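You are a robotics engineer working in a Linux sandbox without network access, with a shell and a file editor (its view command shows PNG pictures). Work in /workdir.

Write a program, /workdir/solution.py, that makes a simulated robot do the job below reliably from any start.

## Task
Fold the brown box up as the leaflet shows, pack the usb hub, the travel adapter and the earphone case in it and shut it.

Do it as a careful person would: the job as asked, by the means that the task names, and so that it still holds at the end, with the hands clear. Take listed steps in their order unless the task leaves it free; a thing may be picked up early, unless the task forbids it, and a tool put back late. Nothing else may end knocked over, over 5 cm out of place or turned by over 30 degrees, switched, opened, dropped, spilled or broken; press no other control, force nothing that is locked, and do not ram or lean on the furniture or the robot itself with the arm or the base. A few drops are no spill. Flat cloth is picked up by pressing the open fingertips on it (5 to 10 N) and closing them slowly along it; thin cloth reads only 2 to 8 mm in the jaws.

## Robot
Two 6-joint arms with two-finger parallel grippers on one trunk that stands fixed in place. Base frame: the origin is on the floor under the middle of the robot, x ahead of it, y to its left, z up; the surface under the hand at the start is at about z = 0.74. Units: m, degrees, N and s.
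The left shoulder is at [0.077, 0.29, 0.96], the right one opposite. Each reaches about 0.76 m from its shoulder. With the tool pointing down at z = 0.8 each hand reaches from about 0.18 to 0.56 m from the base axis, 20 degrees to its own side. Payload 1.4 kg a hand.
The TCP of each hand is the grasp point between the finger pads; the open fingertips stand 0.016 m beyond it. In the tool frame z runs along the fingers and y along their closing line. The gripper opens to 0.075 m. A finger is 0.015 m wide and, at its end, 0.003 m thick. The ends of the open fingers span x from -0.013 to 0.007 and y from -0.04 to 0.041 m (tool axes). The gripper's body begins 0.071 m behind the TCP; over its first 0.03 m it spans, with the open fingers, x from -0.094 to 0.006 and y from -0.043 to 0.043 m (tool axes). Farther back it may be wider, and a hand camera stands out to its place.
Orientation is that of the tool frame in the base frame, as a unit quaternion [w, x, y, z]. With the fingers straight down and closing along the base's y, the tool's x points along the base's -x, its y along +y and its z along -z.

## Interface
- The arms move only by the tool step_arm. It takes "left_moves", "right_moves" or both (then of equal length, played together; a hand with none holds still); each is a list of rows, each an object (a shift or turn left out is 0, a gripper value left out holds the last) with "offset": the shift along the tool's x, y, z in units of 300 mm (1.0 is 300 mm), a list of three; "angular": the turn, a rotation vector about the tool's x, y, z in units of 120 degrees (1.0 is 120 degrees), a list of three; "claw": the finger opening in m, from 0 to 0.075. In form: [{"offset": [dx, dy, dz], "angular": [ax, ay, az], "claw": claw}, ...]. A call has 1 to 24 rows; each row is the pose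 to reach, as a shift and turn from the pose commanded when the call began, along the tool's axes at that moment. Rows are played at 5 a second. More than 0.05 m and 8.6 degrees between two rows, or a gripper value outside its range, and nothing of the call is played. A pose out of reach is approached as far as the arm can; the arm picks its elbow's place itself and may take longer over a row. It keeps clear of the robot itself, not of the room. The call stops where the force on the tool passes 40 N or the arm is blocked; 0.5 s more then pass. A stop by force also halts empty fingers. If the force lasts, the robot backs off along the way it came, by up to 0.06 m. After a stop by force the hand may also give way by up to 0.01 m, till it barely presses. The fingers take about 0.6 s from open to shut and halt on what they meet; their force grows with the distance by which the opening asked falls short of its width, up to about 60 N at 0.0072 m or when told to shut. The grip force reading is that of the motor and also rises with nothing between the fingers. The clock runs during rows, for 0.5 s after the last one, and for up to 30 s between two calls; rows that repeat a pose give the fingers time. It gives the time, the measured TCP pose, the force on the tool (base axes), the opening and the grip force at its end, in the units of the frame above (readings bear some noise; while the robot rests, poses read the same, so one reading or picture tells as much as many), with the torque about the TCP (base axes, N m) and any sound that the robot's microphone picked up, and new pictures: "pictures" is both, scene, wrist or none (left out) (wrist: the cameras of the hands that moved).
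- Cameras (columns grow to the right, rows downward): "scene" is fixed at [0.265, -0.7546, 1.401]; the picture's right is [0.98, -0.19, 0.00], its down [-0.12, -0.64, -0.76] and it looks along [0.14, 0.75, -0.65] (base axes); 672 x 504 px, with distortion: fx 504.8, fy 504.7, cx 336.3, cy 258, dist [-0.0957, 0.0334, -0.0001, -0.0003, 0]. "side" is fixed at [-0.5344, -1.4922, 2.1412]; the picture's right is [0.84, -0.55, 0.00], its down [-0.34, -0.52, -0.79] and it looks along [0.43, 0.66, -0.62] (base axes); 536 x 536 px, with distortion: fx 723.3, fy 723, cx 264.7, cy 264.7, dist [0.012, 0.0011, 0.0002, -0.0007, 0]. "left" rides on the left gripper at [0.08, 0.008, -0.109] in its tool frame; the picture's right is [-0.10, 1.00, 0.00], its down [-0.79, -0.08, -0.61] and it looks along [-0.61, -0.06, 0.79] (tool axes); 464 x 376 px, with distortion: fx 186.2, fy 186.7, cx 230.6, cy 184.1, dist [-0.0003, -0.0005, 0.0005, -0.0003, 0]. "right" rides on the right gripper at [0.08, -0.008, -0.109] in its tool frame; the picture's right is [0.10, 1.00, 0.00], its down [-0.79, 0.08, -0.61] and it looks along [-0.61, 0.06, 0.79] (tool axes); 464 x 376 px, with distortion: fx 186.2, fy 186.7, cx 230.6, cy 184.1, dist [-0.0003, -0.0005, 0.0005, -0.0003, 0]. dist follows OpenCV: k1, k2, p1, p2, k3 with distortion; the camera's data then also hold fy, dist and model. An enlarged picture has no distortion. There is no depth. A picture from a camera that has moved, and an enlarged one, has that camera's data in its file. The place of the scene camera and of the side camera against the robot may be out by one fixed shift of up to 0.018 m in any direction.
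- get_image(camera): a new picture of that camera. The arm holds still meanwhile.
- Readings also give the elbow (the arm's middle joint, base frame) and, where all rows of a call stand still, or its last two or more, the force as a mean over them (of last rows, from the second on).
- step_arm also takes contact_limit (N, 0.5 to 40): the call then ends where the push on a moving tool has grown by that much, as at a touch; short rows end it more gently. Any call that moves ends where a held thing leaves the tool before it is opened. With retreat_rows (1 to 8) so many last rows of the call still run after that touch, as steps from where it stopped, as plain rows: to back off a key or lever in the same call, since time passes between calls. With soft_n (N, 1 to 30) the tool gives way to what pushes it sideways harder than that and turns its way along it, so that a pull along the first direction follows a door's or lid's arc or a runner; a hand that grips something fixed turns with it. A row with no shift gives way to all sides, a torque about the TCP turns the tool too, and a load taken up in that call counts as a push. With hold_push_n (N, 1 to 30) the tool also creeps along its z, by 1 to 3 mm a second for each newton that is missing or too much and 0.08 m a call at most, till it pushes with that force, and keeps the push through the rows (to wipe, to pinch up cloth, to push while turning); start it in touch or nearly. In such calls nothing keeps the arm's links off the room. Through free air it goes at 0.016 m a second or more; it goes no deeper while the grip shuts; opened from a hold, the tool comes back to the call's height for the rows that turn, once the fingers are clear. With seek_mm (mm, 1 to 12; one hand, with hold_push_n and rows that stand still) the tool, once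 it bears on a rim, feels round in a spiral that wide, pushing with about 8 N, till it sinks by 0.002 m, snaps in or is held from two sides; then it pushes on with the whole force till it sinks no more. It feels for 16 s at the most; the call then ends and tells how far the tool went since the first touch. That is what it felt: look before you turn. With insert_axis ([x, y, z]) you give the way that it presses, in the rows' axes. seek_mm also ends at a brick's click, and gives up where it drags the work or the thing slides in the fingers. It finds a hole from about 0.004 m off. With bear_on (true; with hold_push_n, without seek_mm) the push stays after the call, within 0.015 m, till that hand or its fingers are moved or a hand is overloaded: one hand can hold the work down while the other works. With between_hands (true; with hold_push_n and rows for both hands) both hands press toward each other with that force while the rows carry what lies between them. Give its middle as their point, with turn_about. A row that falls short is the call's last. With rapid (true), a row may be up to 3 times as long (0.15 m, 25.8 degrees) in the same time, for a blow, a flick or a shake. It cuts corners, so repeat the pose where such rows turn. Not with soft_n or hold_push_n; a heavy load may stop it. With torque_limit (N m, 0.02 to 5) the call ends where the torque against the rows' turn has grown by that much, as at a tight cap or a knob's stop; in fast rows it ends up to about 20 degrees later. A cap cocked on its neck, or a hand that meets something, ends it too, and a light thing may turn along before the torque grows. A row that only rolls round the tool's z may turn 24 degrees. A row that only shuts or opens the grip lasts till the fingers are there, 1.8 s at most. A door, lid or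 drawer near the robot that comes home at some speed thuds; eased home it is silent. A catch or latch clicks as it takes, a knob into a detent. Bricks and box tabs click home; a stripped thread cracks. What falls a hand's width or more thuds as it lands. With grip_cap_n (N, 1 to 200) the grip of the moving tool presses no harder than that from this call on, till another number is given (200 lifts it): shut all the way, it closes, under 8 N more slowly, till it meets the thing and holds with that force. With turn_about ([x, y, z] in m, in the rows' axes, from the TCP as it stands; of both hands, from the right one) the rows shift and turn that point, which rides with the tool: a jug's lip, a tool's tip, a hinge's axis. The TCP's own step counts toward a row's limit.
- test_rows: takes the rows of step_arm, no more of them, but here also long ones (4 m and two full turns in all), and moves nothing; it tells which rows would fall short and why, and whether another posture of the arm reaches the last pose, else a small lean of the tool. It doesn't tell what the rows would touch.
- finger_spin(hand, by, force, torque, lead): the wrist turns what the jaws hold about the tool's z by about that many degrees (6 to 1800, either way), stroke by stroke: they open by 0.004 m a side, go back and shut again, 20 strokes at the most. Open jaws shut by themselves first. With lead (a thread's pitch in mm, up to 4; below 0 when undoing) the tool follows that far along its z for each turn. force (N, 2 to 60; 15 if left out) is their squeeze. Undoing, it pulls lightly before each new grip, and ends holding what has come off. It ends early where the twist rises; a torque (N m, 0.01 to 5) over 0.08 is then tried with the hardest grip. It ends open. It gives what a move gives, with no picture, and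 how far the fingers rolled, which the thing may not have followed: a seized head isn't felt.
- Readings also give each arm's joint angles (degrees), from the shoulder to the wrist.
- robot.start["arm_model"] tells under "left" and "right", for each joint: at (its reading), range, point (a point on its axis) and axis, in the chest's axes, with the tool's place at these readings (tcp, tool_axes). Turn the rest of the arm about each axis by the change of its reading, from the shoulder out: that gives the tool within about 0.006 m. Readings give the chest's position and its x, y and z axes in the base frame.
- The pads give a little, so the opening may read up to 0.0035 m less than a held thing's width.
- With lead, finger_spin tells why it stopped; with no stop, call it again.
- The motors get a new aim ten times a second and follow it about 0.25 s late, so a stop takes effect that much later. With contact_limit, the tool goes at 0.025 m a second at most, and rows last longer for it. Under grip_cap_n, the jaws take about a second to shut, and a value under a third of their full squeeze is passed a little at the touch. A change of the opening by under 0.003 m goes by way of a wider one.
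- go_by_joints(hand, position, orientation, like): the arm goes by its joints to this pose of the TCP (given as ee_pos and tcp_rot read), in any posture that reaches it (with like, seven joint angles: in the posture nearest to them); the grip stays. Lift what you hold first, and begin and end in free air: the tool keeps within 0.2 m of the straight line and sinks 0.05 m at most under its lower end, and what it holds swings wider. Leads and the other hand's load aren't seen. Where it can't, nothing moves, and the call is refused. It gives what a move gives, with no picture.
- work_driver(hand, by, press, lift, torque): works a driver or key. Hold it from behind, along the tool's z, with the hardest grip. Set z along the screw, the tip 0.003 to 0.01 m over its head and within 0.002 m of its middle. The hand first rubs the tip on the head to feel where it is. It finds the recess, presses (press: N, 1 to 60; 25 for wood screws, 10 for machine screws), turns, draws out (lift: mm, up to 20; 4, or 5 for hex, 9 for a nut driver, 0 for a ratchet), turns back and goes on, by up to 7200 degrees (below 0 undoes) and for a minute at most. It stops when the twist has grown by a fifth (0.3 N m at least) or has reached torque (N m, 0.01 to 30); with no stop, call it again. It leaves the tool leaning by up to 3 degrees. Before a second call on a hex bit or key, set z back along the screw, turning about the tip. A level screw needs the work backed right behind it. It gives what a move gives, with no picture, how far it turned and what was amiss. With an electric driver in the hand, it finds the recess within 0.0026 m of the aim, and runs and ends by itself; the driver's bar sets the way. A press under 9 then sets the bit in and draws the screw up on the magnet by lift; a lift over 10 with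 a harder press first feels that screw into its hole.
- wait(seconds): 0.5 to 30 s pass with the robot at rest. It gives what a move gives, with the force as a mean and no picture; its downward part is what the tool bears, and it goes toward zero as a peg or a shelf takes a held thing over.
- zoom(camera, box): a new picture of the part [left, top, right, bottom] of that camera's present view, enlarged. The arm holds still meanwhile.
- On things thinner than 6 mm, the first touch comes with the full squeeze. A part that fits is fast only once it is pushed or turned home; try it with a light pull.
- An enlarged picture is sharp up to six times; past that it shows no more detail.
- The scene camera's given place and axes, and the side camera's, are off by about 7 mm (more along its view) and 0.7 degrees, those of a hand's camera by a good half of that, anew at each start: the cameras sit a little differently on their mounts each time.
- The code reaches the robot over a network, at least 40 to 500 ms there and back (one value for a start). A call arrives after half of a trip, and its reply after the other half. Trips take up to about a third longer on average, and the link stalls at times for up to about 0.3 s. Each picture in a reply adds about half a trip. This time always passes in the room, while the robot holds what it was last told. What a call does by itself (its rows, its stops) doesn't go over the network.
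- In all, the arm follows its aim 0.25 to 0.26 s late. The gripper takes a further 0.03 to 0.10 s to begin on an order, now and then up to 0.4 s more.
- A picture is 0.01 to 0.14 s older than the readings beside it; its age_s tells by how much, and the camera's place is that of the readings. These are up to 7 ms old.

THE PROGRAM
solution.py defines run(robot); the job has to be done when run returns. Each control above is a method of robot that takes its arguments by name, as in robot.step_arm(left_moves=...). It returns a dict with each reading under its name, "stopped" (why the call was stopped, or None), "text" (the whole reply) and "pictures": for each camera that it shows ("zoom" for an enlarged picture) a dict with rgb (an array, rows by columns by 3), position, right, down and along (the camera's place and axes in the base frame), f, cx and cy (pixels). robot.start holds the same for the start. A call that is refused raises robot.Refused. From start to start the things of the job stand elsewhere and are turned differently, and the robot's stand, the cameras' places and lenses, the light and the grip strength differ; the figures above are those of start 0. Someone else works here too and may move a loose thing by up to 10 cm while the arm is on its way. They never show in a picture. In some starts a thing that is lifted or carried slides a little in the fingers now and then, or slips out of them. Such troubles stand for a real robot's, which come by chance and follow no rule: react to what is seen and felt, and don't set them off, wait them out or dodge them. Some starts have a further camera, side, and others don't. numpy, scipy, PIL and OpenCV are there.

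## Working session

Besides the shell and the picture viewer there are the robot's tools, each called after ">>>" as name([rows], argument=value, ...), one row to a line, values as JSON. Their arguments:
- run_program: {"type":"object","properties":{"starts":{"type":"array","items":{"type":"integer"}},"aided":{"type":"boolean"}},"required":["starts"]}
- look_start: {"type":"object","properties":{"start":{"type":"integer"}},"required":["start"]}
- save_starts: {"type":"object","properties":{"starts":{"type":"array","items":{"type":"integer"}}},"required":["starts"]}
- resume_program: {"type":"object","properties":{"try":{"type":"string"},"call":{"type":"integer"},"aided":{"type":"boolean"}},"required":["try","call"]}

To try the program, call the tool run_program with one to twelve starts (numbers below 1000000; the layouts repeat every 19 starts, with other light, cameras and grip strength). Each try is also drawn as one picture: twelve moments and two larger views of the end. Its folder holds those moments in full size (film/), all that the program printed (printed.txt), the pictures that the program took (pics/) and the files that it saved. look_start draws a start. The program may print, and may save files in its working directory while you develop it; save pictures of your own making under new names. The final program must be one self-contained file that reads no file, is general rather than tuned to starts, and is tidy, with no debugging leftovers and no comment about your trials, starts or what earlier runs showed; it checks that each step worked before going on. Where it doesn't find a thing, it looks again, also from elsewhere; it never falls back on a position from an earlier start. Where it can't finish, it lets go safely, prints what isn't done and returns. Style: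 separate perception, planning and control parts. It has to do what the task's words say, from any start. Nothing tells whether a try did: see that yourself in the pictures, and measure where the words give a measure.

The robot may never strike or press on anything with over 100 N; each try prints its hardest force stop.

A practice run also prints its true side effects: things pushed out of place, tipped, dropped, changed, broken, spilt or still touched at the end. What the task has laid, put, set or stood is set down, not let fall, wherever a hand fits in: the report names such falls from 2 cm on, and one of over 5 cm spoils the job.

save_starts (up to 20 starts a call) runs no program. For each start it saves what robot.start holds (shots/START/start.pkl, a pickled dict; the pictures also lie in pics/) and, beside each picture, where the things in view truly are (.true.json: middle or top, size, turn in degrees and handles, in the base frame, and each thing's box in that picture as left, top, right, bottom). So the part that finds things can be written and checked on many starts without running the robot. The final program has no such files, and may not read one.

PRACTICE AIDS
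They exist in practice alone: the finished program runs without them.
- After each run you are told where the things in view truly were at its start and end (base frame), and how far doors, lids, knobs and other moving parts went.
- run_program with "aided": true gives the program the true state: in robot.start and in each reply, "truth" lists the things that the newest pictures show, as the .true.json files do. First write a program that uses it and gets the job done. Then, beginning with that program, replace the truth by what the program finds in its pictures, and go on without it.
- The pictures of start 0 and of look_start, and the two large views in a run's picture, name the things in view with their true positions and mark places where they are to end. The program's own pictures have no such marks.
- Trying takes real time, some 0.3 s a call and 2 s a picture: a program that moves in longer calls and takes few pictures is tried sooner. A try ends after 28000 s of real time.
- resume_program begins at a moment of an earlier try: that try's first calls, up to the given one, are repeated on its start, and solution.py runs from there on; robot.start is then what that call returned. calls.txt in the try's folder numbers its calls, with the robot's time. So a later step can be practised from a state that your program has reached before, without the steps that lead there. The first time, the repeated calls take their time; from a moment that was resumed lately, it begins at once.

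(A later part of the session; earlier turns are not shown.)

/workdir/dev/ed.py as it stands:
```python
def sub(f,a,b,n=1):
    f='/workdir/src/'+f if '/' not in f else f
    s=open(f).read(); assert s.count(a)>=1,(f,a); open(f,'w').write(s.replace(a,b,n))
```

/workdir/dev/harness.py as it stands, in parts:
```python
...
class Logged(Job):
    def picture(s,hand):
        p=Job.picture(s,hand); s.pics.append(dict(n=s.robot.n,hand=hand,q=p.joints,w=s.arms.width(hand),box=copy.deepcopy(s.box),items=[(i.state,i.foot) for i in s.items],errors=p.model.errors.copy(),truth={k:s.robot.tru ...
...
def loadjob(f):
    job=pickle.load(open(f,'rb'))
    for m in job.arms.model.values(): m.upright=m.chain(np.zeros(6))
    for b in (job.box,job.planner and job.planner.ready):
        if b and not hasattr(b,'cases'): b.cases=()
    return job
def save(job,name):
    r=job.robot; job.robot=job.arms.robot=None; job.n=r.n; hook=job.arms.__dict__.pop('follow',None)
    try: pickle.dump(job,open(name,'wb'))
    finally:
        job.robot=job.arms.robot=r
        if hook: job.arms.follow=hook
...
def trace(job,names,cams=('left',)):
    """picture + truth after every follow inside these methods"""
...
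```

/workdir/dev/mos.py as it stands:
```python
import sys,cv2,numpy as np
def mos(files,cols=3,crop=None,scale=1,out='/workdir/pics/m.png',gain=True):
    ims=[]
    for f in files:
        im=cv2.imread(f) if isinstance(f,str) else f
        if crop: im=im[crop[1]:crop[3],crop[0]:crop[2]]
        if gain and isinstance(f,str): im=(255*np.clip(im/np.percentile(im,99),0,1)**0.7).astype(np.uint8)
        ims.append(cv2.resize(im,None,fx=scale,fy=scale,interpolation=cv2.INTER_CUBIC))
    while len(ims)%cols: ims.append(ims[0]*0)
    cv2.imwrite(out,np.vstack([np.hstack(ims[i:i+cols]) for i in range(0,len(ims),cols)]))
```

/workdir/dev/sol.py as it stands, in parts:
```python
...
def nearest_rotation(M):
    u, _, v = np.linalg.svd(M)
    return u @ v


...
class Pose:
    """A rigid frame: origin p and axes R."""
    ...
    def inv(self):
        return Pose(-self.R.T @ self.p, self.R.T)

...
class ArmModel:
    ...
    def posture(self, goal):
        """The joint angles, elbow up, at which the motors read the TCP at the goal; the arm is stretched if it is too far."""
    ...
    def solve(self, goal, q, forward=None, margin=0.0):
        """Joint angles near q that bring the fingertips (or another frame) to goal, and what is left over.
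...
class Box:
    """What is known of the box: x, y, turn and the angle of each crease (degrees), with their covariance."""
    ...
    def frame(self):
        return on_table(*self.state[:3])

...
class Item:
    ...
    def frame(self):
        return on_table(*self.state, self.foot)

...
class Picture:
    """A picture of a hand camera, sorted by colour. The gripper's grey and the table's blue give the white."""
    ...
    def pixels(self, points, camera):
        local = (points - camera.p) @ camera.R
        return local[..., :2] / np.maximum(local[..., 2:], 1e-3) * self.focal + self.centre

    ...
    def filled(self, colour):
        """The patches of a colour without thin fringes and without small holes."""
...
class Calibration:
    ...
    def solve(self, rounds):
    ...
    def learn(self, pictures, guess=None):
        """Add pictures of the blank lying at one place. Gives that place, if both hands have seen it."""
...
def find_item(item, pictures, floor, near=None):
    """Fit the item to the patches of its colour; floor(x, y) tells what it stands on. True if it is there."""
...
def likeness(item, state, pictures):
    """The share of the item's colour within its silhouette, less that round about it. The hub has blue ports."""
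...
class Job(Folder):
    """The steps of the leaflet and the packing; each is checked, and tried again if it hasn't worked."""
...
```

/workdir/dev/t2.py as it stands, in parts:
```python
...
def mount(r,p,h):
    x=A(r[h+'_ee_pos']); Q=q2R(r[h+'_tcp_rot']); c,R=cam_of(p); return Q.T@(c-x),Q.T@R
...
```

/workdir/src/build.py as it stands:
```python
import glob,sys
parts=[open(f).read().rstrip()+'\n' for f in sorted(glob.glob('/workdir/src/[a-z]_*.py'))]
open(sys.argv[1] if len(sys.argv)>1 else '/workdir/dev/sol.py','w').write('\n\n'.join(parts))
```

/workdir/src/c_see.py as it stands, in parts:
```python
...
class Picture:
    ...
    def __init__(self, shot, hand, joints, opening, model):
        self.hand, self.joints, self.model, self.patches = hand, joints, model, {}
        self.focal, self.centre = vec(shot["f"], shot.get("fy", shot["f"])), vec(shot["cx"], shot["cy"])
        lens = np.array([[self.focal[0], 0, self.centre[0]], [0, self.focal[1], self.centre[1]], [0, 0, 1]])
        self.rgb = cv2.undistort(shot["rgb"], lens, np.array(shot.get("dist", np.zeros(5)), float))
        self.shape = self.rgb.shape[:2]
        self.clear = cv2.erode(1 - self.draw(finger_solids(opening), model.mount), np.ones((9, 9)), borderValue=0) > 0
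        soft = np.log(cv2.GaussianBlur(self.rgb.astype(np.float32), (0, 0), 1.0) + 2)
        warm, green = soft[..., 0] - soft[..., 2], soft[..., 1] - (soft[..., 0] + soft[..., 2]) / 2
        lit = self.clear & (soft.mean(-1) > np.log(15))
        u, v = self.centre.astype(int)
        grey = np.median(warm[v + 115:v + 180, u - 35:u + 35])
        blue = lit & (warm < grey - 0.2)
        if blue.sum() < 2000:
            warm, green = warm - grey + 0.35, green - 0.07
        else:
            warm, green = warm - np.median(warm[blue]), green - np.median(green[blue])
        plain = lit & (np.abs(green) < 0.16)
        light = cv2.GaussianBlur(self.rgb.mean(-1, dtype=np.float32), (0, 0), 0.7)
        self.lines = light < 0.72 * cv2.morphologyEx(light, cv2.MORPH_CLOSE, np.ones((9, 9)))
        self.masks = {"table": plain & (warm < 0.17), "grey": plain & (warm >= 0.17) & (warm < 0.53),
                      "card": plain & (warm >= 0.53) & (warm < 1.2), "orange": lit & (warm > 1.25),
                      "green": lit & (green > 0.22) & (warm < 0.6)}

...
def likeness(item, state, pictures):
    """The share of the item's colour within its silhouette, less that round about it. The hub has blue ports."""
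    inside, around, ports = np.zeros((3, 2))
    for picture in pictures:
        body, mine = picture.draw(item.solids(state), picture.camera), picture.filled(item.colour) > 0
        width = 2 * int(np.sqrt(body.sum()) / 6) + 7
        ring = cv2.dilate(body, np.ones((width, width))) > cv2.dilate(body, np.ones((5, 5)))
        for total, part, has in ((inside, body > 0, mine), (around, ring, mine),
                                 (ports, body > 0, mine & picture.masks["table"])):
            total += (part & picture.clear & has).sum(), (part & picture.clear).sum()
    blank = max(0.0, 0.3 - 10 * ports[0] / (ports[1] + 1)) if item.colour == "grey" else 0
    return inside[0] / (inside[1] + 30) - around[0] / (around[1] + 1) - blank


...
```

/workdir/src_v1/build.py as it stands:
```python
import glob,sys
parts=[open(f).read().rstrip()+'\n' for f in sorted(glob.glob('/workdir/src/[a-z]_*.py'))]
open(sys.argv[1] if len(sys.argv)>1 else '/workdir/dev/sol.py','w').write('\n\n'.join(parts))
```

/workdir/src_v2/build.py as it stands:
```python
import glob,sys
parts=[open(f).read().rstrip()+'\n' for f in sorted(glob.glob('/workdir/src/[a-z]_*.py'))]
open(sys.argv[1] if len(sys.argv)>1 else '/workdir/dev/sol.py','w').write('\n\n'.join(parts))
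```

```bash
cd /workdir/dev; cat > surv.py <<'EOF'
from harness import *
import json,glob,sys
class Fake:
    def __init__(s,k): s.start=pickle.load(open('/workdir/shots/%d/start.pkl'%(k%19),'rb'))
def load(run,k,rounds=(0,)):
    job=Job(Fake(k)); F=sorted(f for f in glob.glob('/workdir/runs/%s_start%d/pics/*.png'%(run,k)) if '000_' not in f); out=[]
    for r in rounds:
        P=[]
        for f in F[14*r:14*r+14]:
            shot=json.load(open(f[:-3]+'json')); shot['rgb']=cv2.imread(f)[...,::-1].copy(); h='left' if 'left' in f else 'right'; m=job.arms.model[h]
            cam=Pose(shot["position"], nearest_rotation(np.c_[shot["right"], shot["down"], shot["along"]])); t=cam*m.mount.inv()
            q=m.solve(t,m.posture(t),m.read_tcp)[0]; P.append(Picture(shot,h,q,0.,m))
        out.append(P)
    return job,out
if __name__=='__main__':
    job,R=load(sys.argv[1],int(sys.argv[2]),range(int(sys.argv[3])))
    lk=sol.likeness
    def spy(i,s,p): v=lk(i,s,p); print('   ',i.name,(s*[1000,1000,1]).round(),round(v,2)); return v
    sol.likeness=spy
    for P in R:
        place=job.calibration.learn(P); print('place',place if place is None else place*[1000,1000,1],len(job.calibration.sights))
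        if place is not None:
            job.box=Box(*place); print([find_item(i,P,job.floor) for i in job.items])
EOF
timeout -s INT 200 python -u surv.py 097 10 4
```

```text
place [399.3  44.   17.2] 14
    usb hub [182.  55.  90.] -0.0
    usb hub [690. -89. 162.] 0.01
    usb hub [ 182. -227.   90.] -0.03
    usb hub [183.  56.  90.] 0.02
    usb hub [ 428. -522.   12.] 0.2
    usb hub [597. 197.  96.] 0.52
    usb hub [ 726. -487.    0.] 0.22
    usb hub [658.  78.  96.] 0.17
    travel adapter [574. 104.  90.] 0.81
    earphone case [589. -64.  12.] 0.87
[True, True, True]
place [398.7  44.3  17.2] 28
    usb hub [668. -70. 120.] 0.12
    usb hub [ 433. -520.    0.] 0.16
    usb hub [598. 199.  90.] 0.49
    usb hub [ 712. -485.    0.] 0.16
    usb hub [690. -85. 186.] 0.05
    usb hub [657.  74.  90.] 0.22
    travel adapter [576. 105.  90.] 0.78
    earphone case [588. -62.  18.] 0.87
[False, True, True]
place [398.4  43.9  17.1] 42
    usb hub [183.  40.  90.] 0.07
    usb hub [186. 281.  90.] -0.04
    usb hub [181.  37.  90.] 0.03
    usb hub [ 425. -528.    0.] 0.18
    usb hub [ 425. -528.    0.] 0.18
    usb hub [600. 193.  90.] 0.4
    usb hub [652. 246.  84.] 0.28
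    travel adapter [574. 105.  96.] 0.79
    earphone case [585. -62.  12.] 0.86
[False, True, True]
place [398.4  44.2  17.1] 56
    usb hub [180.  66.  96.] -0.08
    usb hub [183. 263.  90.] -0.08
    usb hub [659. -70.  96.] 0.26
    usb hub [182.  86.  90.] 0.04
    usb hub [180.  84.  90.] -0.02
    usb hub [ 427. -527.    0.] 0.2
    usb hub [636. 157. 162.] 0.38
    usb hub [600. 199.  90.] 0.48
    usb hub [678. -79. 132.] 0.05
    usb hub [ 426. -528.    0.] 0.19
    usb hub [658.  77.  96.] 0.18
    travel adapter [576. 105. 102.] 0.8
    earphone case [585. -64.  12.] 0.86
[False, True, True]
```

```bash
cd /workdir/dev; cat > s2.py <<'EOF'
from surv import *
from mos import mos
job,R=load('097',10); P=R[0]; job.box=Box(*job.calibration.learn(P)); hub=job.items[0]; find_item(hub,P,job.floor); ims=[]
for p in P:
    u,v=p.pixels(hub.frame.p,p.camera).astype(int)
    if not(40<u<424 and 25<v<300): continue
    lab=np.zeros_like(p.rgb)
    for c,col in dict(table=(255,0,0),grey=(200,200,200),card=(30,100,160),orange=(0,128,255),green=(0,255,0)).items(): lab[p.masks[c]]=col
    lab[(p.filled('grey')>0)&~p.masks['grey']]=(255,0,255)
    im=np.clip(p.rgb[...,::-1]*1.5,0,255).astype(np.uint8)
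    pad=lambda a:cv2.getRectSubPix(a,(90,60),(float(u),float(v)))
    ims.append(np.vstack([pad(im),pad(lab)])); print(p.hand,u,v,round(likeness(hub,hub.state,[p]),2))
mos(ims[:8],4,scale=2.5)
EOF
timeout -s INT 200 python -u s2.py
```

```text
left 255 212 -0.3
right 367 227 0.37
left 144 123 0.55
right 181 205 -0.15
left 241 137 0.53
right 352 173 0.13
left 370 94 0.61
left 154 188 0.55
right 62 238 0.27
```

View /workdir/pics/m.png

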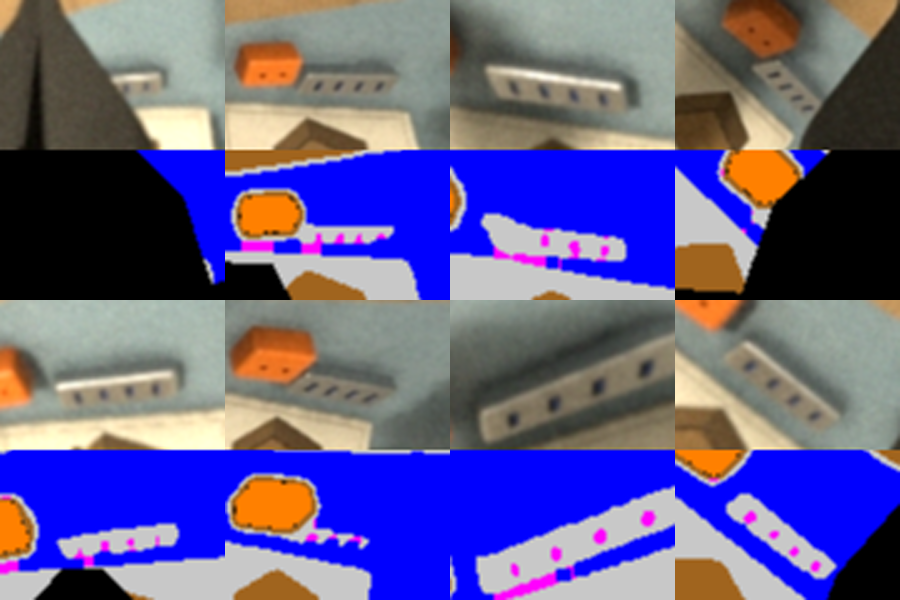

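```bash
cd /workdir/dev; python - <<'EOF'
from ed import sub
sub('c_see.py','''        light = cv2.GaussianBlur(self.rgb.mean(-1, dtype=np.float32), (0, 0), 0.7)
        self.lines = light < 0.72 * cv2.morphologyEx(light, cv2.MORPH_CLOSE, np.ones((9, 9)))
''','''        self.light = cv2.GaussianBlur(self.rgb.mean(-1, dtype=np.float32), (0, 0), 0.7)
        self.lines = self.light < 0.72 * cv2.morphologyEx(self.light, cv2.MORPH_CLOSE, np.ones((9, 9)))
''')
sub('c_see.py','''    """The share of the item's colour within its silhouette, less that round about it. The hub has blue ports."""''','''    """The share of the item's colour within its silhouette, less that round about it.

    The hub has blue ports, and is darker than paper."""''')
sub('c_see.py','''        for total, part, has in ((inside, body > 0, mine), (around, ring, mine),
''','''        alike = mine & (picture.light < 1.25 * np.median(picture.light[body > 0])) if body.any() else mine
        for total, part, has in ((inside, body > 0, mine), (around, ring, alike),
''')
EOF
python ../src/build.py; cat > s3.py <<'EOF'
from surv import *
lk=sol.likeness; L=[]
def spy(i,s,p): v=lk(i,s,p); L.append((v,s.copy())); return v
sol.likeness=spy
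for run,k,r in [('097',10,4)]+[('097',k,1) for k in (0,1,3,4,5,6,7,9,12,13,14)]+[('096',k,1) for k in (2,8,11,15,16,17,18)]:
    job,R=load(run,k,range(r))
    for P in R:
        job.box=Box(*job.calibration.learn(P)); o=''
        for i in job.items:
            L.clear(); find_item(i,P,job.floor); L.sort(key=lambda x:-x[0]); far=[v for v,s in L if np.linalg.norm(s[:2]-L[0][1][:2])>.05]
            o+=' %.2f/%.2f'%(L[0][0],max(far+[0]))
        print(k,o,end=' |')
EOF
timeout -s INT 400 python -u s3.py
```

```text
10  0.55/0.26 0.81/0.00 0.87/0.00 |10  0.54/0.28 0.78/0.00 0.87/0.00 |10  0.47/0.35 0.79/0.00 0.86/0.00 |10  0.60/0.54 0.80/0.00 0.86/0.00 |0  0.77/0.22 0.80/0.00 0.88/0.00 |1  0.73/0.27 0.76/0.00 0.85/0.00 |3  0.80/0.41 0.82/0.00 0.88/0.00 |4  0.78/0.35 0.76/0.00 0.90/0.00 |5  0.66/0.37 0.80/0.00 0.90/0.00 |6  0.80/0.32 0.76/0.00 0.87/0.00 |7  0.63/0.30 0.79/0.00 0.90/0.00 |9  0.73/0.31 0.81/0.00 0.90/0.00 |12  0.74/0.24 0.80/0.00 0.89/0.00 |13  0.64/0.26 0.81/0.00 0.87/0.00 |14  0.85/0.30 0.76/0.00 0.90/0.00 |2  0.64/0.28 0.75/0.00 0.88/0.00 |8  0.74/0.16 0.82/0.00 0.89/0.00 |11  0.75/0.09 0.79/0.00 0.89/0.00 |15  0.59/0.20 0.85/0.00 0.87/0.00 |16  0.76/0.26 0.83/0.00 0.89/0.00 |17  0.77/0.29 0.80/0.00 0.88/0.00 |18  0.64/0.26 0.83/0.00 0.87/0.00 |
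```

```bash
cd /workdir; cat dev/exp.py; cat dev/harness.py; wc -l src/*.py; ls
```

```text
from harness import *
import glob
def run(robot):
    k=0
    for i in range(19):
        try: s=pickle.load(open('/workdir/shots/%d/start.pkl'%i,'rb'))
        except OSError: continue
        if np.allclose(s['left_ee_pos'],robot.start['left_ee_pos'],atol=3e-4): k=i
    order=[0,1,3,4,5,6,7,9,10,12,13,14]
    v=order.index(k)%4 if k in order else 0
    P=[(45,6),(52,18),(52,8),(45,20)]; P=P[v:]+P[:v]
    sol.PRESSES[:]=[(*p,s) for p,s in zip(P,(9,9,12,6))]
    def extra(job):
        job.watch=['front wall','wall top','inner wall']; job.robot.log('VARIANT',k,sol.PRESSES)
        trace(job,['roll_wall','pinch_wall','click_wall'])
    drive(robot,extra=extra)
import sol,pickle,time,traceback,copy,os
from sol import *
np.set_printoptions(precision=1,suppress=True,linewidth=250)
SHORT={'near side':'Ns','far side':'Fs','near front ear':'Nfe','far front ear':'Ffe','near back ear':'Nbe','far back ear':'Fbe','front wall':'fw','wall top':'top','inner wall':'in','back wall':'bw','lid':'lid','near wing':'Nw','far wing':'Fw','flap':'flap'}
def tname(k): return 'brown box '+k.replace('near','right').replace('far','left').replace('wing','lid wing').replace('flap','lid flap')
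class Spy:
    def __init__(s,robot):
        s._r=robot; s.start=robot.start; s.Refused=robot.Refused; s.n=0; s.truth={}; s.fresh=set(); s.clock=0; s.f=open('log.txt','w'); s.note(robot.start)
    def log(s,*a): print('[%d %.0f]'%(s.n,s.clock),*a,file=s.f,flush=True)
    def note(s,r):
        s.clock=r.get('clock',s.clock)
        if r.get('truth'): s.fresh=set()
        for t in r.get('truth',[]): s.truth[t['name']]=t; s.fresh.add(t['name'])
        for l in r['text'].split('\n'):
            if not l.startswith(('left_','right_','chest','clock','left joints','right joints','stops so','a new pic','taken')) and 'of its own' not in l and l.strip(): s.log('  MSG',l[:170])
    def __getattr__(s,k):
        def f(**a):
            try: r=getattr(s._r,k)(**a)
            except s.Refused as e: s.log('  REFUSED',k,e); raise
            s.n+=1; s.note(r); return r
        return f
def boxline(job):
    b=job.box; r=job.robot; t=r.truth.get('brown box'); o='%.0f %.0f %.1f'%(b.state[0]*1000,b.state[1]*1000,b.state[2])
    if t: o+=' (%.0f %.0f %.0f)'%(t['centre'][0]*1000,t['centre'][1]*1000,t['yaw']%360-180)
    for k,v in SHORT.items():
        tr=r.truth[tname(k)]['now'] if tname(k) in r.fresh else None; key=(round(b.angle(k)/2),tr and round(tr/2))
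        if (abs(b.angle(k))>2 or abs(tr or 0)>2) and job.said.get(k)!=key: o+=' %s=%.0f'%(v,b.angle(k))+('' if tr is None else '(%.0f)'%tr)
        job.said[k]=key
    return o
class Logged(Job):
    def picture(s,hand):
        p=Job.picture(s,hand); s.pics.append(dict(n=s.robot.n,hand=hand,q=p.joints,w=s.arms.width(hand),box=copy.deepcopy(s.box),items=[(i.state,i.foot) for i in s.items],errors=p.model.errors.copy(),truth={k:s.robot.truth[k] for k in s.robot.fresh})); return p
    def look(s,hand):
        Job.look(s,hand); s.robot.log(' look',hand[0],boxline(s),'a%d/%.2f'%FIT[-1])
    def bite(s,*a):
        r=Job.bite(s,*a); s.robot.log(' bite',a[1].name,'behind %.1f'%a[3],r); return r
    def sweep(s,*a):
        r=Job.sweep(s,*a); s.robot.log(' sweep',a[1].name,'top %.0f felt %.0f'%(a[3],r)); return r
    def drag(s,goal): s.robot.log(' drag',goal*[1000,1000,1]); Job.drag(s,goal)
    def let_go(s): s.robot.log(' LET GO',' <- '.join(l.strip().split('\n')[0].split(',',1)[-1] for l in traceback.format_exc().split('File')[::-1][:4]),traceback.format_exc().strip().split('\n')[-1][:120]); Job.let_go(s)
    def find(s,item): s.robot.log(' FIND',item.name); Job.find(s,item)
    def itemline(s,i):
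        t=s.robot.truth.get(i.name); return '%s %s'%(i.name[:3],i.state*[1000,1000,1])+(' (%.0f %.0f %.0f z%.0f)'%(t['centre'][0]*1000,t['centre'][1]*1000,t['yaw'],t['centre'][2]*1000-740) if t else '')
    def move_item(s,item,m):
        g=m.grasp; R=(item.frame*g.pose).R
        s.robot.log(' move',s.itemline(item),g.hand[0],'head %.0f lean %.0f open %.0f'%(heading(R),np.degrees(np.arccos(-R[2,2])),g.opening*1000),'to',m.goal*[1000,1000,1])
        Job.move_item(s,item,m); s.robot.log('  now',s.itemline(item))
FIT=[(0,0)]; _fit=sol.fit_box
def fit_spy(*a):
    r=_fit(*a); FIT.append(r[3:]); return r
sol.fit_box=fit_spy
def loadjob(f):
    job=pickle.load(open(f,'rb'))
    for m in job.arms.model.values(): m.upright=m.chain(np.zeros(6))
    for b in (job.box,job.planner and job.planner.ready):
        if b and not hasattr(b,'cases'): b.cases=()
    return job
def save(job,name):
    r=job.robot; job.robot=job.arms.robot=None; job.n=r.n; hook=job.arms.__dict__.pop('follow',None)
    try: pickle.dump(job,open(name,'wb'))
    finally:
        job.robot=job.arms.robot=r
        if hook: job.arms.follow=hook
def drive(robot,last=99,resume=None,extra=None):
    r=Spy(robot); t0=time.time()
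    if resume:
        job=loadjob(resume); job.robot=job.arms.robot=r; r.n=job.n; job.arms.reply=robot.start if 'left_ee_pos' in robot.start else job.arms.reply
    else:
        job=Logged(r); job.said={}; job.pics=[]; job.next=0
    if extra: extra(job)
    steps=job.steps()
    try:
        while job.next<min(last,len(steps)):
            name,step=steps[job.next]; r.log('STEP',job.next,name,'real %.0f cpu %.0f'%(time.time()-t0,time.process_time()))
            job.attempt(step); job.next+=1
            if job.next==1: r.log(' station',job.station*1000,boxline(job),*[job.itemline(i) for i in job.items])
            save(job,'at_%d.pkl'%r.n)
        r.log('END real %.0f'%(time.time()-t0)); print('ok',r.n)
    except Exception as e:
        r.log('FAILED',traceback.format_exc()[-900:]); print('FAILED',name,repr(e)[:100])
        try: Job.let_go(job)
        except Exception: pass
    save(job,'end.pkl'); return job
def trace(job,names,cams=('left',)):
    """picture + truth after every follow inside these methods"""
    a=job.arms; r=job.robot; follow=a.follow
    def f(ways,*x,**k):
        try: follow(ways,*x,**k)
        finally:
            st=[s.name for s in traceback.extract_stack()]
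            if set(names)&set(st) and 'travel' not in st[-2:-1]:
                for c in cams: a.listen(r.get_image(camera=c))
                t=r.truth['brown box']; o=''
                for h in HANDS:
                    if a.aim(h).p[2]<.9:
                        B=job.box.frame.inv(); o+=' %s %s e%s F%s w%.0f'%(h[0],(B*a.tip(h)).p*1000,(B.R@(a.tip(h).p-a.aim(h).p))*1000,np.round(B.R@a.force[h][:3]).astype(int),a.width(h)*1000)
                r.log('  T',o,'box %.0f %.0f %.0f z%.0f'%(t['centre'][0]*1000,t['centre'][1]*1000,t['yaw']%360-180,t['centre'][2]*1000-741),*['%s=%.0f'%(SHORT[k],r.truth[tname(k)]['now']) for k in job.watch if tname(k) in r.fresh])
    a.follow=f
    def undo(): del a.follow
    return undo
   215 src/a_geo.py
   147 src/b_things.py
     3 src/build.py
   407 src/c_see.py
   330 src/d_plan.py
   179 src/e_arms.py
   206 src/f_work.py
   301 src/g_fold.py
   171 src/h_job.py
  1959 total
dev
pics
runs
sheet.py
shots
solution.py
src
src_v1
src_v2
start0
t.py
```

```bash
cd /workdir; python src/build.py; cat solution.py; ls runs | tail -3; ls runs/096* | head -20; cd dev; cat > /tmp/t1.py <<'E'
import sys; sys.path.insert(0,'/workdir/dev')
from harness import *
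import glob
f=sorted(glob.glob('/workdir/runs/096*/*/at_*.pkl')+glob.glob('/workdir/runs/096*/at_*.pkl'))[0]
job=loadjob(f)
class R: n=0; log=print
job.robot=job.arms.robot=R()
job.watch=[]
trace(job,['x'])
save(job,'/tmp/x.pkl'); print('ok',job.arms.follow)
E
timeout -s INT 100 python -u /tmp/t1.py
```

```text
import sys; sys.path.insert(0,'/workdir/dev')
from exp import run
097_start6
097_start7
097_start9
runs/096_start11:
at_123.pkl
at_148.pkl
at_246.pkl
at_25.pkl
at_346.pkl
at_375.pkl
at_397.pkl
at_419.pkl
at_440.pkl
at_96.pkl
calls.txt
end.pkl
film
film.png
log.txt
pics
printed.txt
solution.py

ok <function trace.<locals>.f at 0x7f5ad1b272e0>
```

>>> run_program(starts=[0,1,3,4,5,6,7,9,10,12,13,14], aided=true)

```text
start 0: the program ran to its end; ended at 1168 s after 602 calls; force stops 1, the hardest at 40 N; side effects: none; picture: runs/098_start0/film.png
truly, at the start (base frame, m): brown box middle [0.357, -0.037, 0.741], turned 174.0 degrees; usb hub middle [0.577, 0.141, 0.749], turned -31.0 degrees; brown box inside top [0.357, -0.039, 0.743], turned 174.0 degrees; travel adapter middle [0.551, -0.027, 0.754], turned 99.0 degrees; earphone case middle [0.551, -0.166, 0.752], turned 84.0 degrees; brown box right front ear middle [0.262, 0.085, 0.741], turned to -0.0 degrees (shut 90.0, open 0.0); brown box back wall middle [0.346, -0.149, 0.741], turned to -0.0 degrees (shut 90.0, open 0.0); brown box inner wall middle [0.374, 0.131, 0.741], turned to -0.0 degrees (shut 90.0, open 0.0); brown box wall top middle [0.371, 0.103, 0.741], turned to -0.0 degrees (shut 90.0, open 0.0); brown box right back ear middle [0.239, -0.138, 0.741], turned to 0.0 degrees (shut 90.0, open 0.0); brown box front wall middle [0.368, 0.074, 0.741],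 turned to -0.0 degrees (shut 90.0, open 0.0); brown box lid middle [0.335, -0.256, 0.741], turned to 0.0 degrees (shut 90.0, open 0.0); brown box right lid wing middle [0.238, -0.249, 0.741], turned to 0.0 degrees (shut 90.0, open 0.0); brown box right side middle [0.25, -0.027, 0.741], turned to -0.0 degrees (shut 90.0, open 0.0); brown box left back ear middle [0.452, -0.159, 0.741], turned to 0.0 degrees (shut 90.0, open 0.0); brown box left lid wing middle [0.431, -0.269, 0.741], turned to 0.0 degrees (shut 90.0, open 0.0)
truly, at the end (base frame, m): brown box middle [0.4, 0.011, 0.741], turned 178.0 degrees; usb hub middle [0.502, 0.303, 0.749], turned -1.0 degrees; brown box inside top [0.4, 0.009, 0.743], turned 178.0 degrees; travel adapter middle [0.373, 0.301, 0.754], turned -179.0 degrees; earphone case middle [0.282, 0.324, 0.752], turned 101.0 degrees; brown box lid flap middle [0.389, -0.311, 0.742], turned to 0.1 degrees (shut 90.0, open 0.0); brown box right lid wing middle [0.296, -0.208, 0.742], turned to 0.1 degrees (shut 90.0, open 0.0); brown box lid middle [0.392, -0.208, 0.742], turned to -0.2 degrees (shut 90.0, open 0.0); brown box inner wall middle [0.404, 0.137, 0.788], turned to 46.3 degrees (shut 90.0, open 0.0); brown box wall top middle [0.404, 0.147, 0.762], turned to 49.7 degrees (shut 90.0, open 0.0); brown box right front ear middle [0.347, 0.098, 0.77], turned to 85.0 degrees (shut 90.0, open 0.0); brown box front wall middle [0.403, 0.122, 0.75], turned to 19.3 degrees (shut 90.0, open 0.0); brown box left lid wing middle [0.489, -0.215, 0.742], turned to 0.1 degrees (shut 90.0, open 0.0); brown box right back ear middle [0.341, -0.07, 0.77], turned to 91.3 degrees (shut 90.0, open 0.0); brown box back wall middle [0.396, -0.101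, 0.742], turned to 0.1 degrees (shut 90.0, open 0.0); brown box left front ear middle [0.457, 0.095, 0.77], turned to 85.5 degrees (shut 90.0, open 0.0)
truly, parts that move: brown box right front ear turns from 90 (shut) to 0 (open) degrees: -0 at the start, -23 to 146.6 on the way, 85 at the end; brown box back wall turns from 90 (shut) to 0 (open) degrees: -0 at the start, -0.2 to 1.3 on the way, 0.1 at the end; brown box inner wall turns from 90 (shut) to 0 (open) degrees: -0 at the start, -0 to 90.5 on the way, 46.3 at the end; brown box wall top turns from 90 (shut) to 0 (open) degrees: -0 at the start, -0 to 95 on the way, 49.7 at the end; brown box right back ear turns from 90 (shut) to 0 (open) degrees: 0 at the start, -23 to 158.4 on the way, 91.3 at the end; brown box front wall turns from 90 (shut) to 0 (open) degrees: -0 at the start, -0.3 to 91.2 on the way, 19.3 at the end; brown box lid turns from 90 (shut) to 0 (open) degrees: 0 at the start, -0.3 to 0.2 on the way, -0.2 at the end; brown box right lid wing turns from 90 (shut) to 0 (open) degrees: 0 at the start, 0 to 0.2 on the way, 0.1 at the end
FAILED lock the front wall Trouble("the front wall isn't rolled in")

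start 1: the program ran to its end; ended at 1075 s after 541 calls; force stops 1, the hardest at 40 N; side effects: none; picture: runs/098_start1/film.png
truly, at the start (base frame, m): brown box middle [0.357, -0.096, 0.741], turned -175.0 degrees; usb hub middle [0.551, 0.055, 0.749], turned 100.0 degrees; brown box inside top [0.357, -0.098, 0.743], turned -175.0 degrees; travel adapter middle [0.583, 0.181, 0.754], turned -69.0 degrees; earphone case middle [0.557, -0.272, 0.752], turned 179.0 degrees; brown box back wall middle [0.366, -0.208, 0.741], turned to -0.0 degrees (shut 90.0, open 0.0); brown box left back ear middle [0.473, -0.199, 0.741], turned to 0.0 degrees (shut 90.0, open 0.0); brown box right back ear middle [0.259, -0.216, 0.741], turned to 0.0 degrees (shut 90.0, open 0.0); brown box lid middle [0.375, -0.314, 0.741], turned to 0.0 degrees (shut 90.0, open 0.0); brown box left side middle [0.464, -0.087, 0.741], turned to -0.0 degrees (shut 90.0, open 0.0); brown box right side middle [0.25, -0.105, 0.741], turned to -0.0 degrees (shut 90.0, open 0.0); brown box left lid wing middle [0.471, -0.31, 0.741], turned to 0.0 degrees (shut 90.0, open 0.0); brown box right lid wing middle [0.278, -0.326, 0.741], turned to 0.0 degrees (shut 90.0, open 0.0); door lever middle [0.089, 0.514, 1.021], turned to -0.0 degrees (shut 0.0, open 40.0); brown box front wall middle [0.348, 0.016, 0.741], turned to -0.0 degrees (shut 90.0, open 0.0); brown box lid flap middle [0.383, -0.417, 0.741], turned to 0.0 degrees (shut 90.0, open 0.0)
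truly, at the end (base frame, m): brown box middle [0.398, 0.018, 0.741], turned 179.0 degrees; usb hub middle [0.51, 0.311, 0.749], turned 180.0 degrees; brown box inside top [0.398, 0.016, 0.743], turned 179.0 degrees; travel adapter middle [0.583, 0.181, 0.754], turned -69.0 degrees; earphone case middle [0.382, 0.307, 0.752], turned 178.0 degrees; brown box lid flap middle [0.393, -0.304, 0.742], turned to 0.1 degrees (shut 90.0, open 0.0); brown box right lid wing middle [0.298, -0.203, 0.742], turned to 0.1 degrees (shut 90.0, open 0.0); brown box wall top middle [0.4, 0.135, 0.785], turned to 54.6 degrees (shut 90.0, open 0.0); brown box lid middle [0.395, -0.202, 0.742], turned to -0.1 degrees (shut 90.0, open 0.0); brown box inner wall middle [0.4, 0.112, 0.801], turned to 42.8 degrees (shut 90.0, open 0.0); brown box right front ear middle [0.346, 0.103, 0.768], turned to 87.9 degrees (shut 90.0, open 0.0); brown box front wall middle [0.4, 0.12, 0.762], turned to 51.9 degrees (shut 90.0, open 0.0); brown box left lid wing middle [0.491, -0.207, 0.742], turned to 0.1 degrees (shut 90.0, open 0.0); brown box left front ear middle [0.455, 0.103, 0.77], turned to 83.3 degrees (shut 90.0, open 0.0); brown box right back ear middle [0.343, -0.064, 0.768], turned to 91.2 degrees (shut 90.0, open 0.0); brown box back wall middle [0.396, -0.095, 0.742], turned to 0.1 degrees (shut 90.0, open 0.0)
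truly, parts that move: brown box back wall turns from 90 (shut) to 0 (open) degrees: -0 at the start, -0.1 to 0.8 on the way, 0.1 at the end; brown box left back ear turns from 90 (shut) to 0 (open) degrees: 0 at the start, -15.6 to 158.2 on the way, 91.9 at the end; brown box right back ear turns from 90 (shut) to 0 (open) degrees: 0 at the start, -27.9 to 157.9 on the way, 91.2 at the end; brown box lid turns from 90 (shut) to 0 (open) degrees: 0 at the start, -0.4 to 0.1 on the way, -0.1 at the end; brown box left side turns from 90 (shut) to 0 (open) degrees: -0 at the start, -0.1 to 141.9 on the way, 84.7 at the end; brown box right side turns from 90 (shut) to 0 (open) degrees: -0 at the start, -0 to 146.8 on the way, 87.5 at the end; brown box left lid wing turns from 90 (shut) to 0 (open) degrees: 0 at the start, 0 to 0.2 on the way, 0.1 at the end; brown box right lid wing turns from 90 (shut) to 0 (open) degrees: 0 at the start, 0 to 0.2 on the way, 0.1 at the end
FAILED lock the front wall Trouble("the front wall isn't rolled in")

start 3: the program ran to its end; ended at 1840 s after 934 calls; force stops 0; side effects: none; picture: runs/098_start3/film.png
truly, at the start (base frame, m): brown box middle [0.379, 0.28, 0.742], turned -178.0 degrees; usb hub middle [0.511, 0.24, 0.752], turned -107.0 degrees; brown box inside top [0.379, 0.279, 0.743], turned -178.0 degrees; travel adapter middle [0.526, 0.134, 0.756], turned -147.0 degrees; earphone case middle [0.533, 0.007, 0.752], turned -94.0 degrees; brown box right lid wing middle [0.292, 0.054, 0.741], turned to 0.0 degrees (shut 90.0, open 0.0); brown box lid flap middle [0.392, -0.041, 0.742], turned to -0.0 degrees (shut 90.0, open 0.0); brown box lid middle [0.388, 0.061, 0.742], turned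 to -0.0 degrees (shut 90.0, open 0.0); brown box right back ear middle [0.277, 0.164, 0.741], turned to 0.0 degrees (shut 90.0, open 0.0); brown box right side middle [0.272, 0.276, 0.742], turned to 0.0 degrees (shut 90.0, open 0.0); brown box right front ear middle [0.268, 0.388, 0.742], turned to -0.0 degrees (shut 90.0, open 0.0); brown box back wall middle [0.384, 0.168, 0.742], turned to 0.0 degrees (shut 90.0, open 0.0); brown box front wall middle [0.375, 0.392, 0.742], turned to -0.0 degrees (shut 90.0, open 0.0); brown box left lid wing middle [0.485, 0.062, 0.742], turned to 0.0 degrees (shut 90.0, open 0.0); brown box wall top middle [0.374, 0.421, 0.742], turned to -0.0 degrees (shut 90.0, open 0.0); brown box inner wall middle [0.373, 0.45, 0.742], turned to -0.0 degrees (shut 90.0, open 0.0)
truly, at the end (base frame, m): brown box middle [0.396, 0.061, 0.741], turned 176.0 degrees; usb hub middle [0.391, 0.023, 0.752], turned 176.0 degrees; brown box inside top [0.396, 0.059, 0.743], turned 176.0 degrees; travel adapter middle [0.43, 0.087, 0.757], turned 86.0 degrees; earphone case middle [0.366, 0.089, 0.755], turned 176.0 degrees; lattice grid middle [0.362, -0.395, 0.749], turned 0.0 degrees; brown box wall top middle [0.401, 0.144, 0.793], turned to 79.0 degrees (shut 90.0, open 0.0); brown box right front ear middle [0.349, 0.147, 0.767], turned to 89.6 degrees (shut 90.0, open 0.0); brown box front wall middle [0.402, 0.147, 0.767], turned to 89.6 degrees (shut 90.0, open 0.0); brown box inner wall middle [0.401, 0.14, 0.769], turned to 100.1 degrees (shut 90.0, open 0.0); brown box lid flap middle [0.401, 0.137, 0.767], turned to 88.6 degrees (shut 90.0, open 0.0); brown box right side middle [0.315, 0.066, 0.767], turned to 89.4 degrees (shut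 90.0, open 0.0); brown box right lid wing middle [0.319, 0.063, 0.77], turned to 89.0 degrees (shut 90.0, open 0.0); brown box lid middle [0.396, 0.056, 0.79], turned to 91.7 degrees (shut 90.0, open 0.0); brown box right back ear middle [0.338, -0.019, 0.767], turned to 90.6 degrees (shut 90.0, open 0.0); brown box left lid wing middle [0.473, 0.054, 0.77], turned to 89.9 degrees (shut 90.0, open 0.0)
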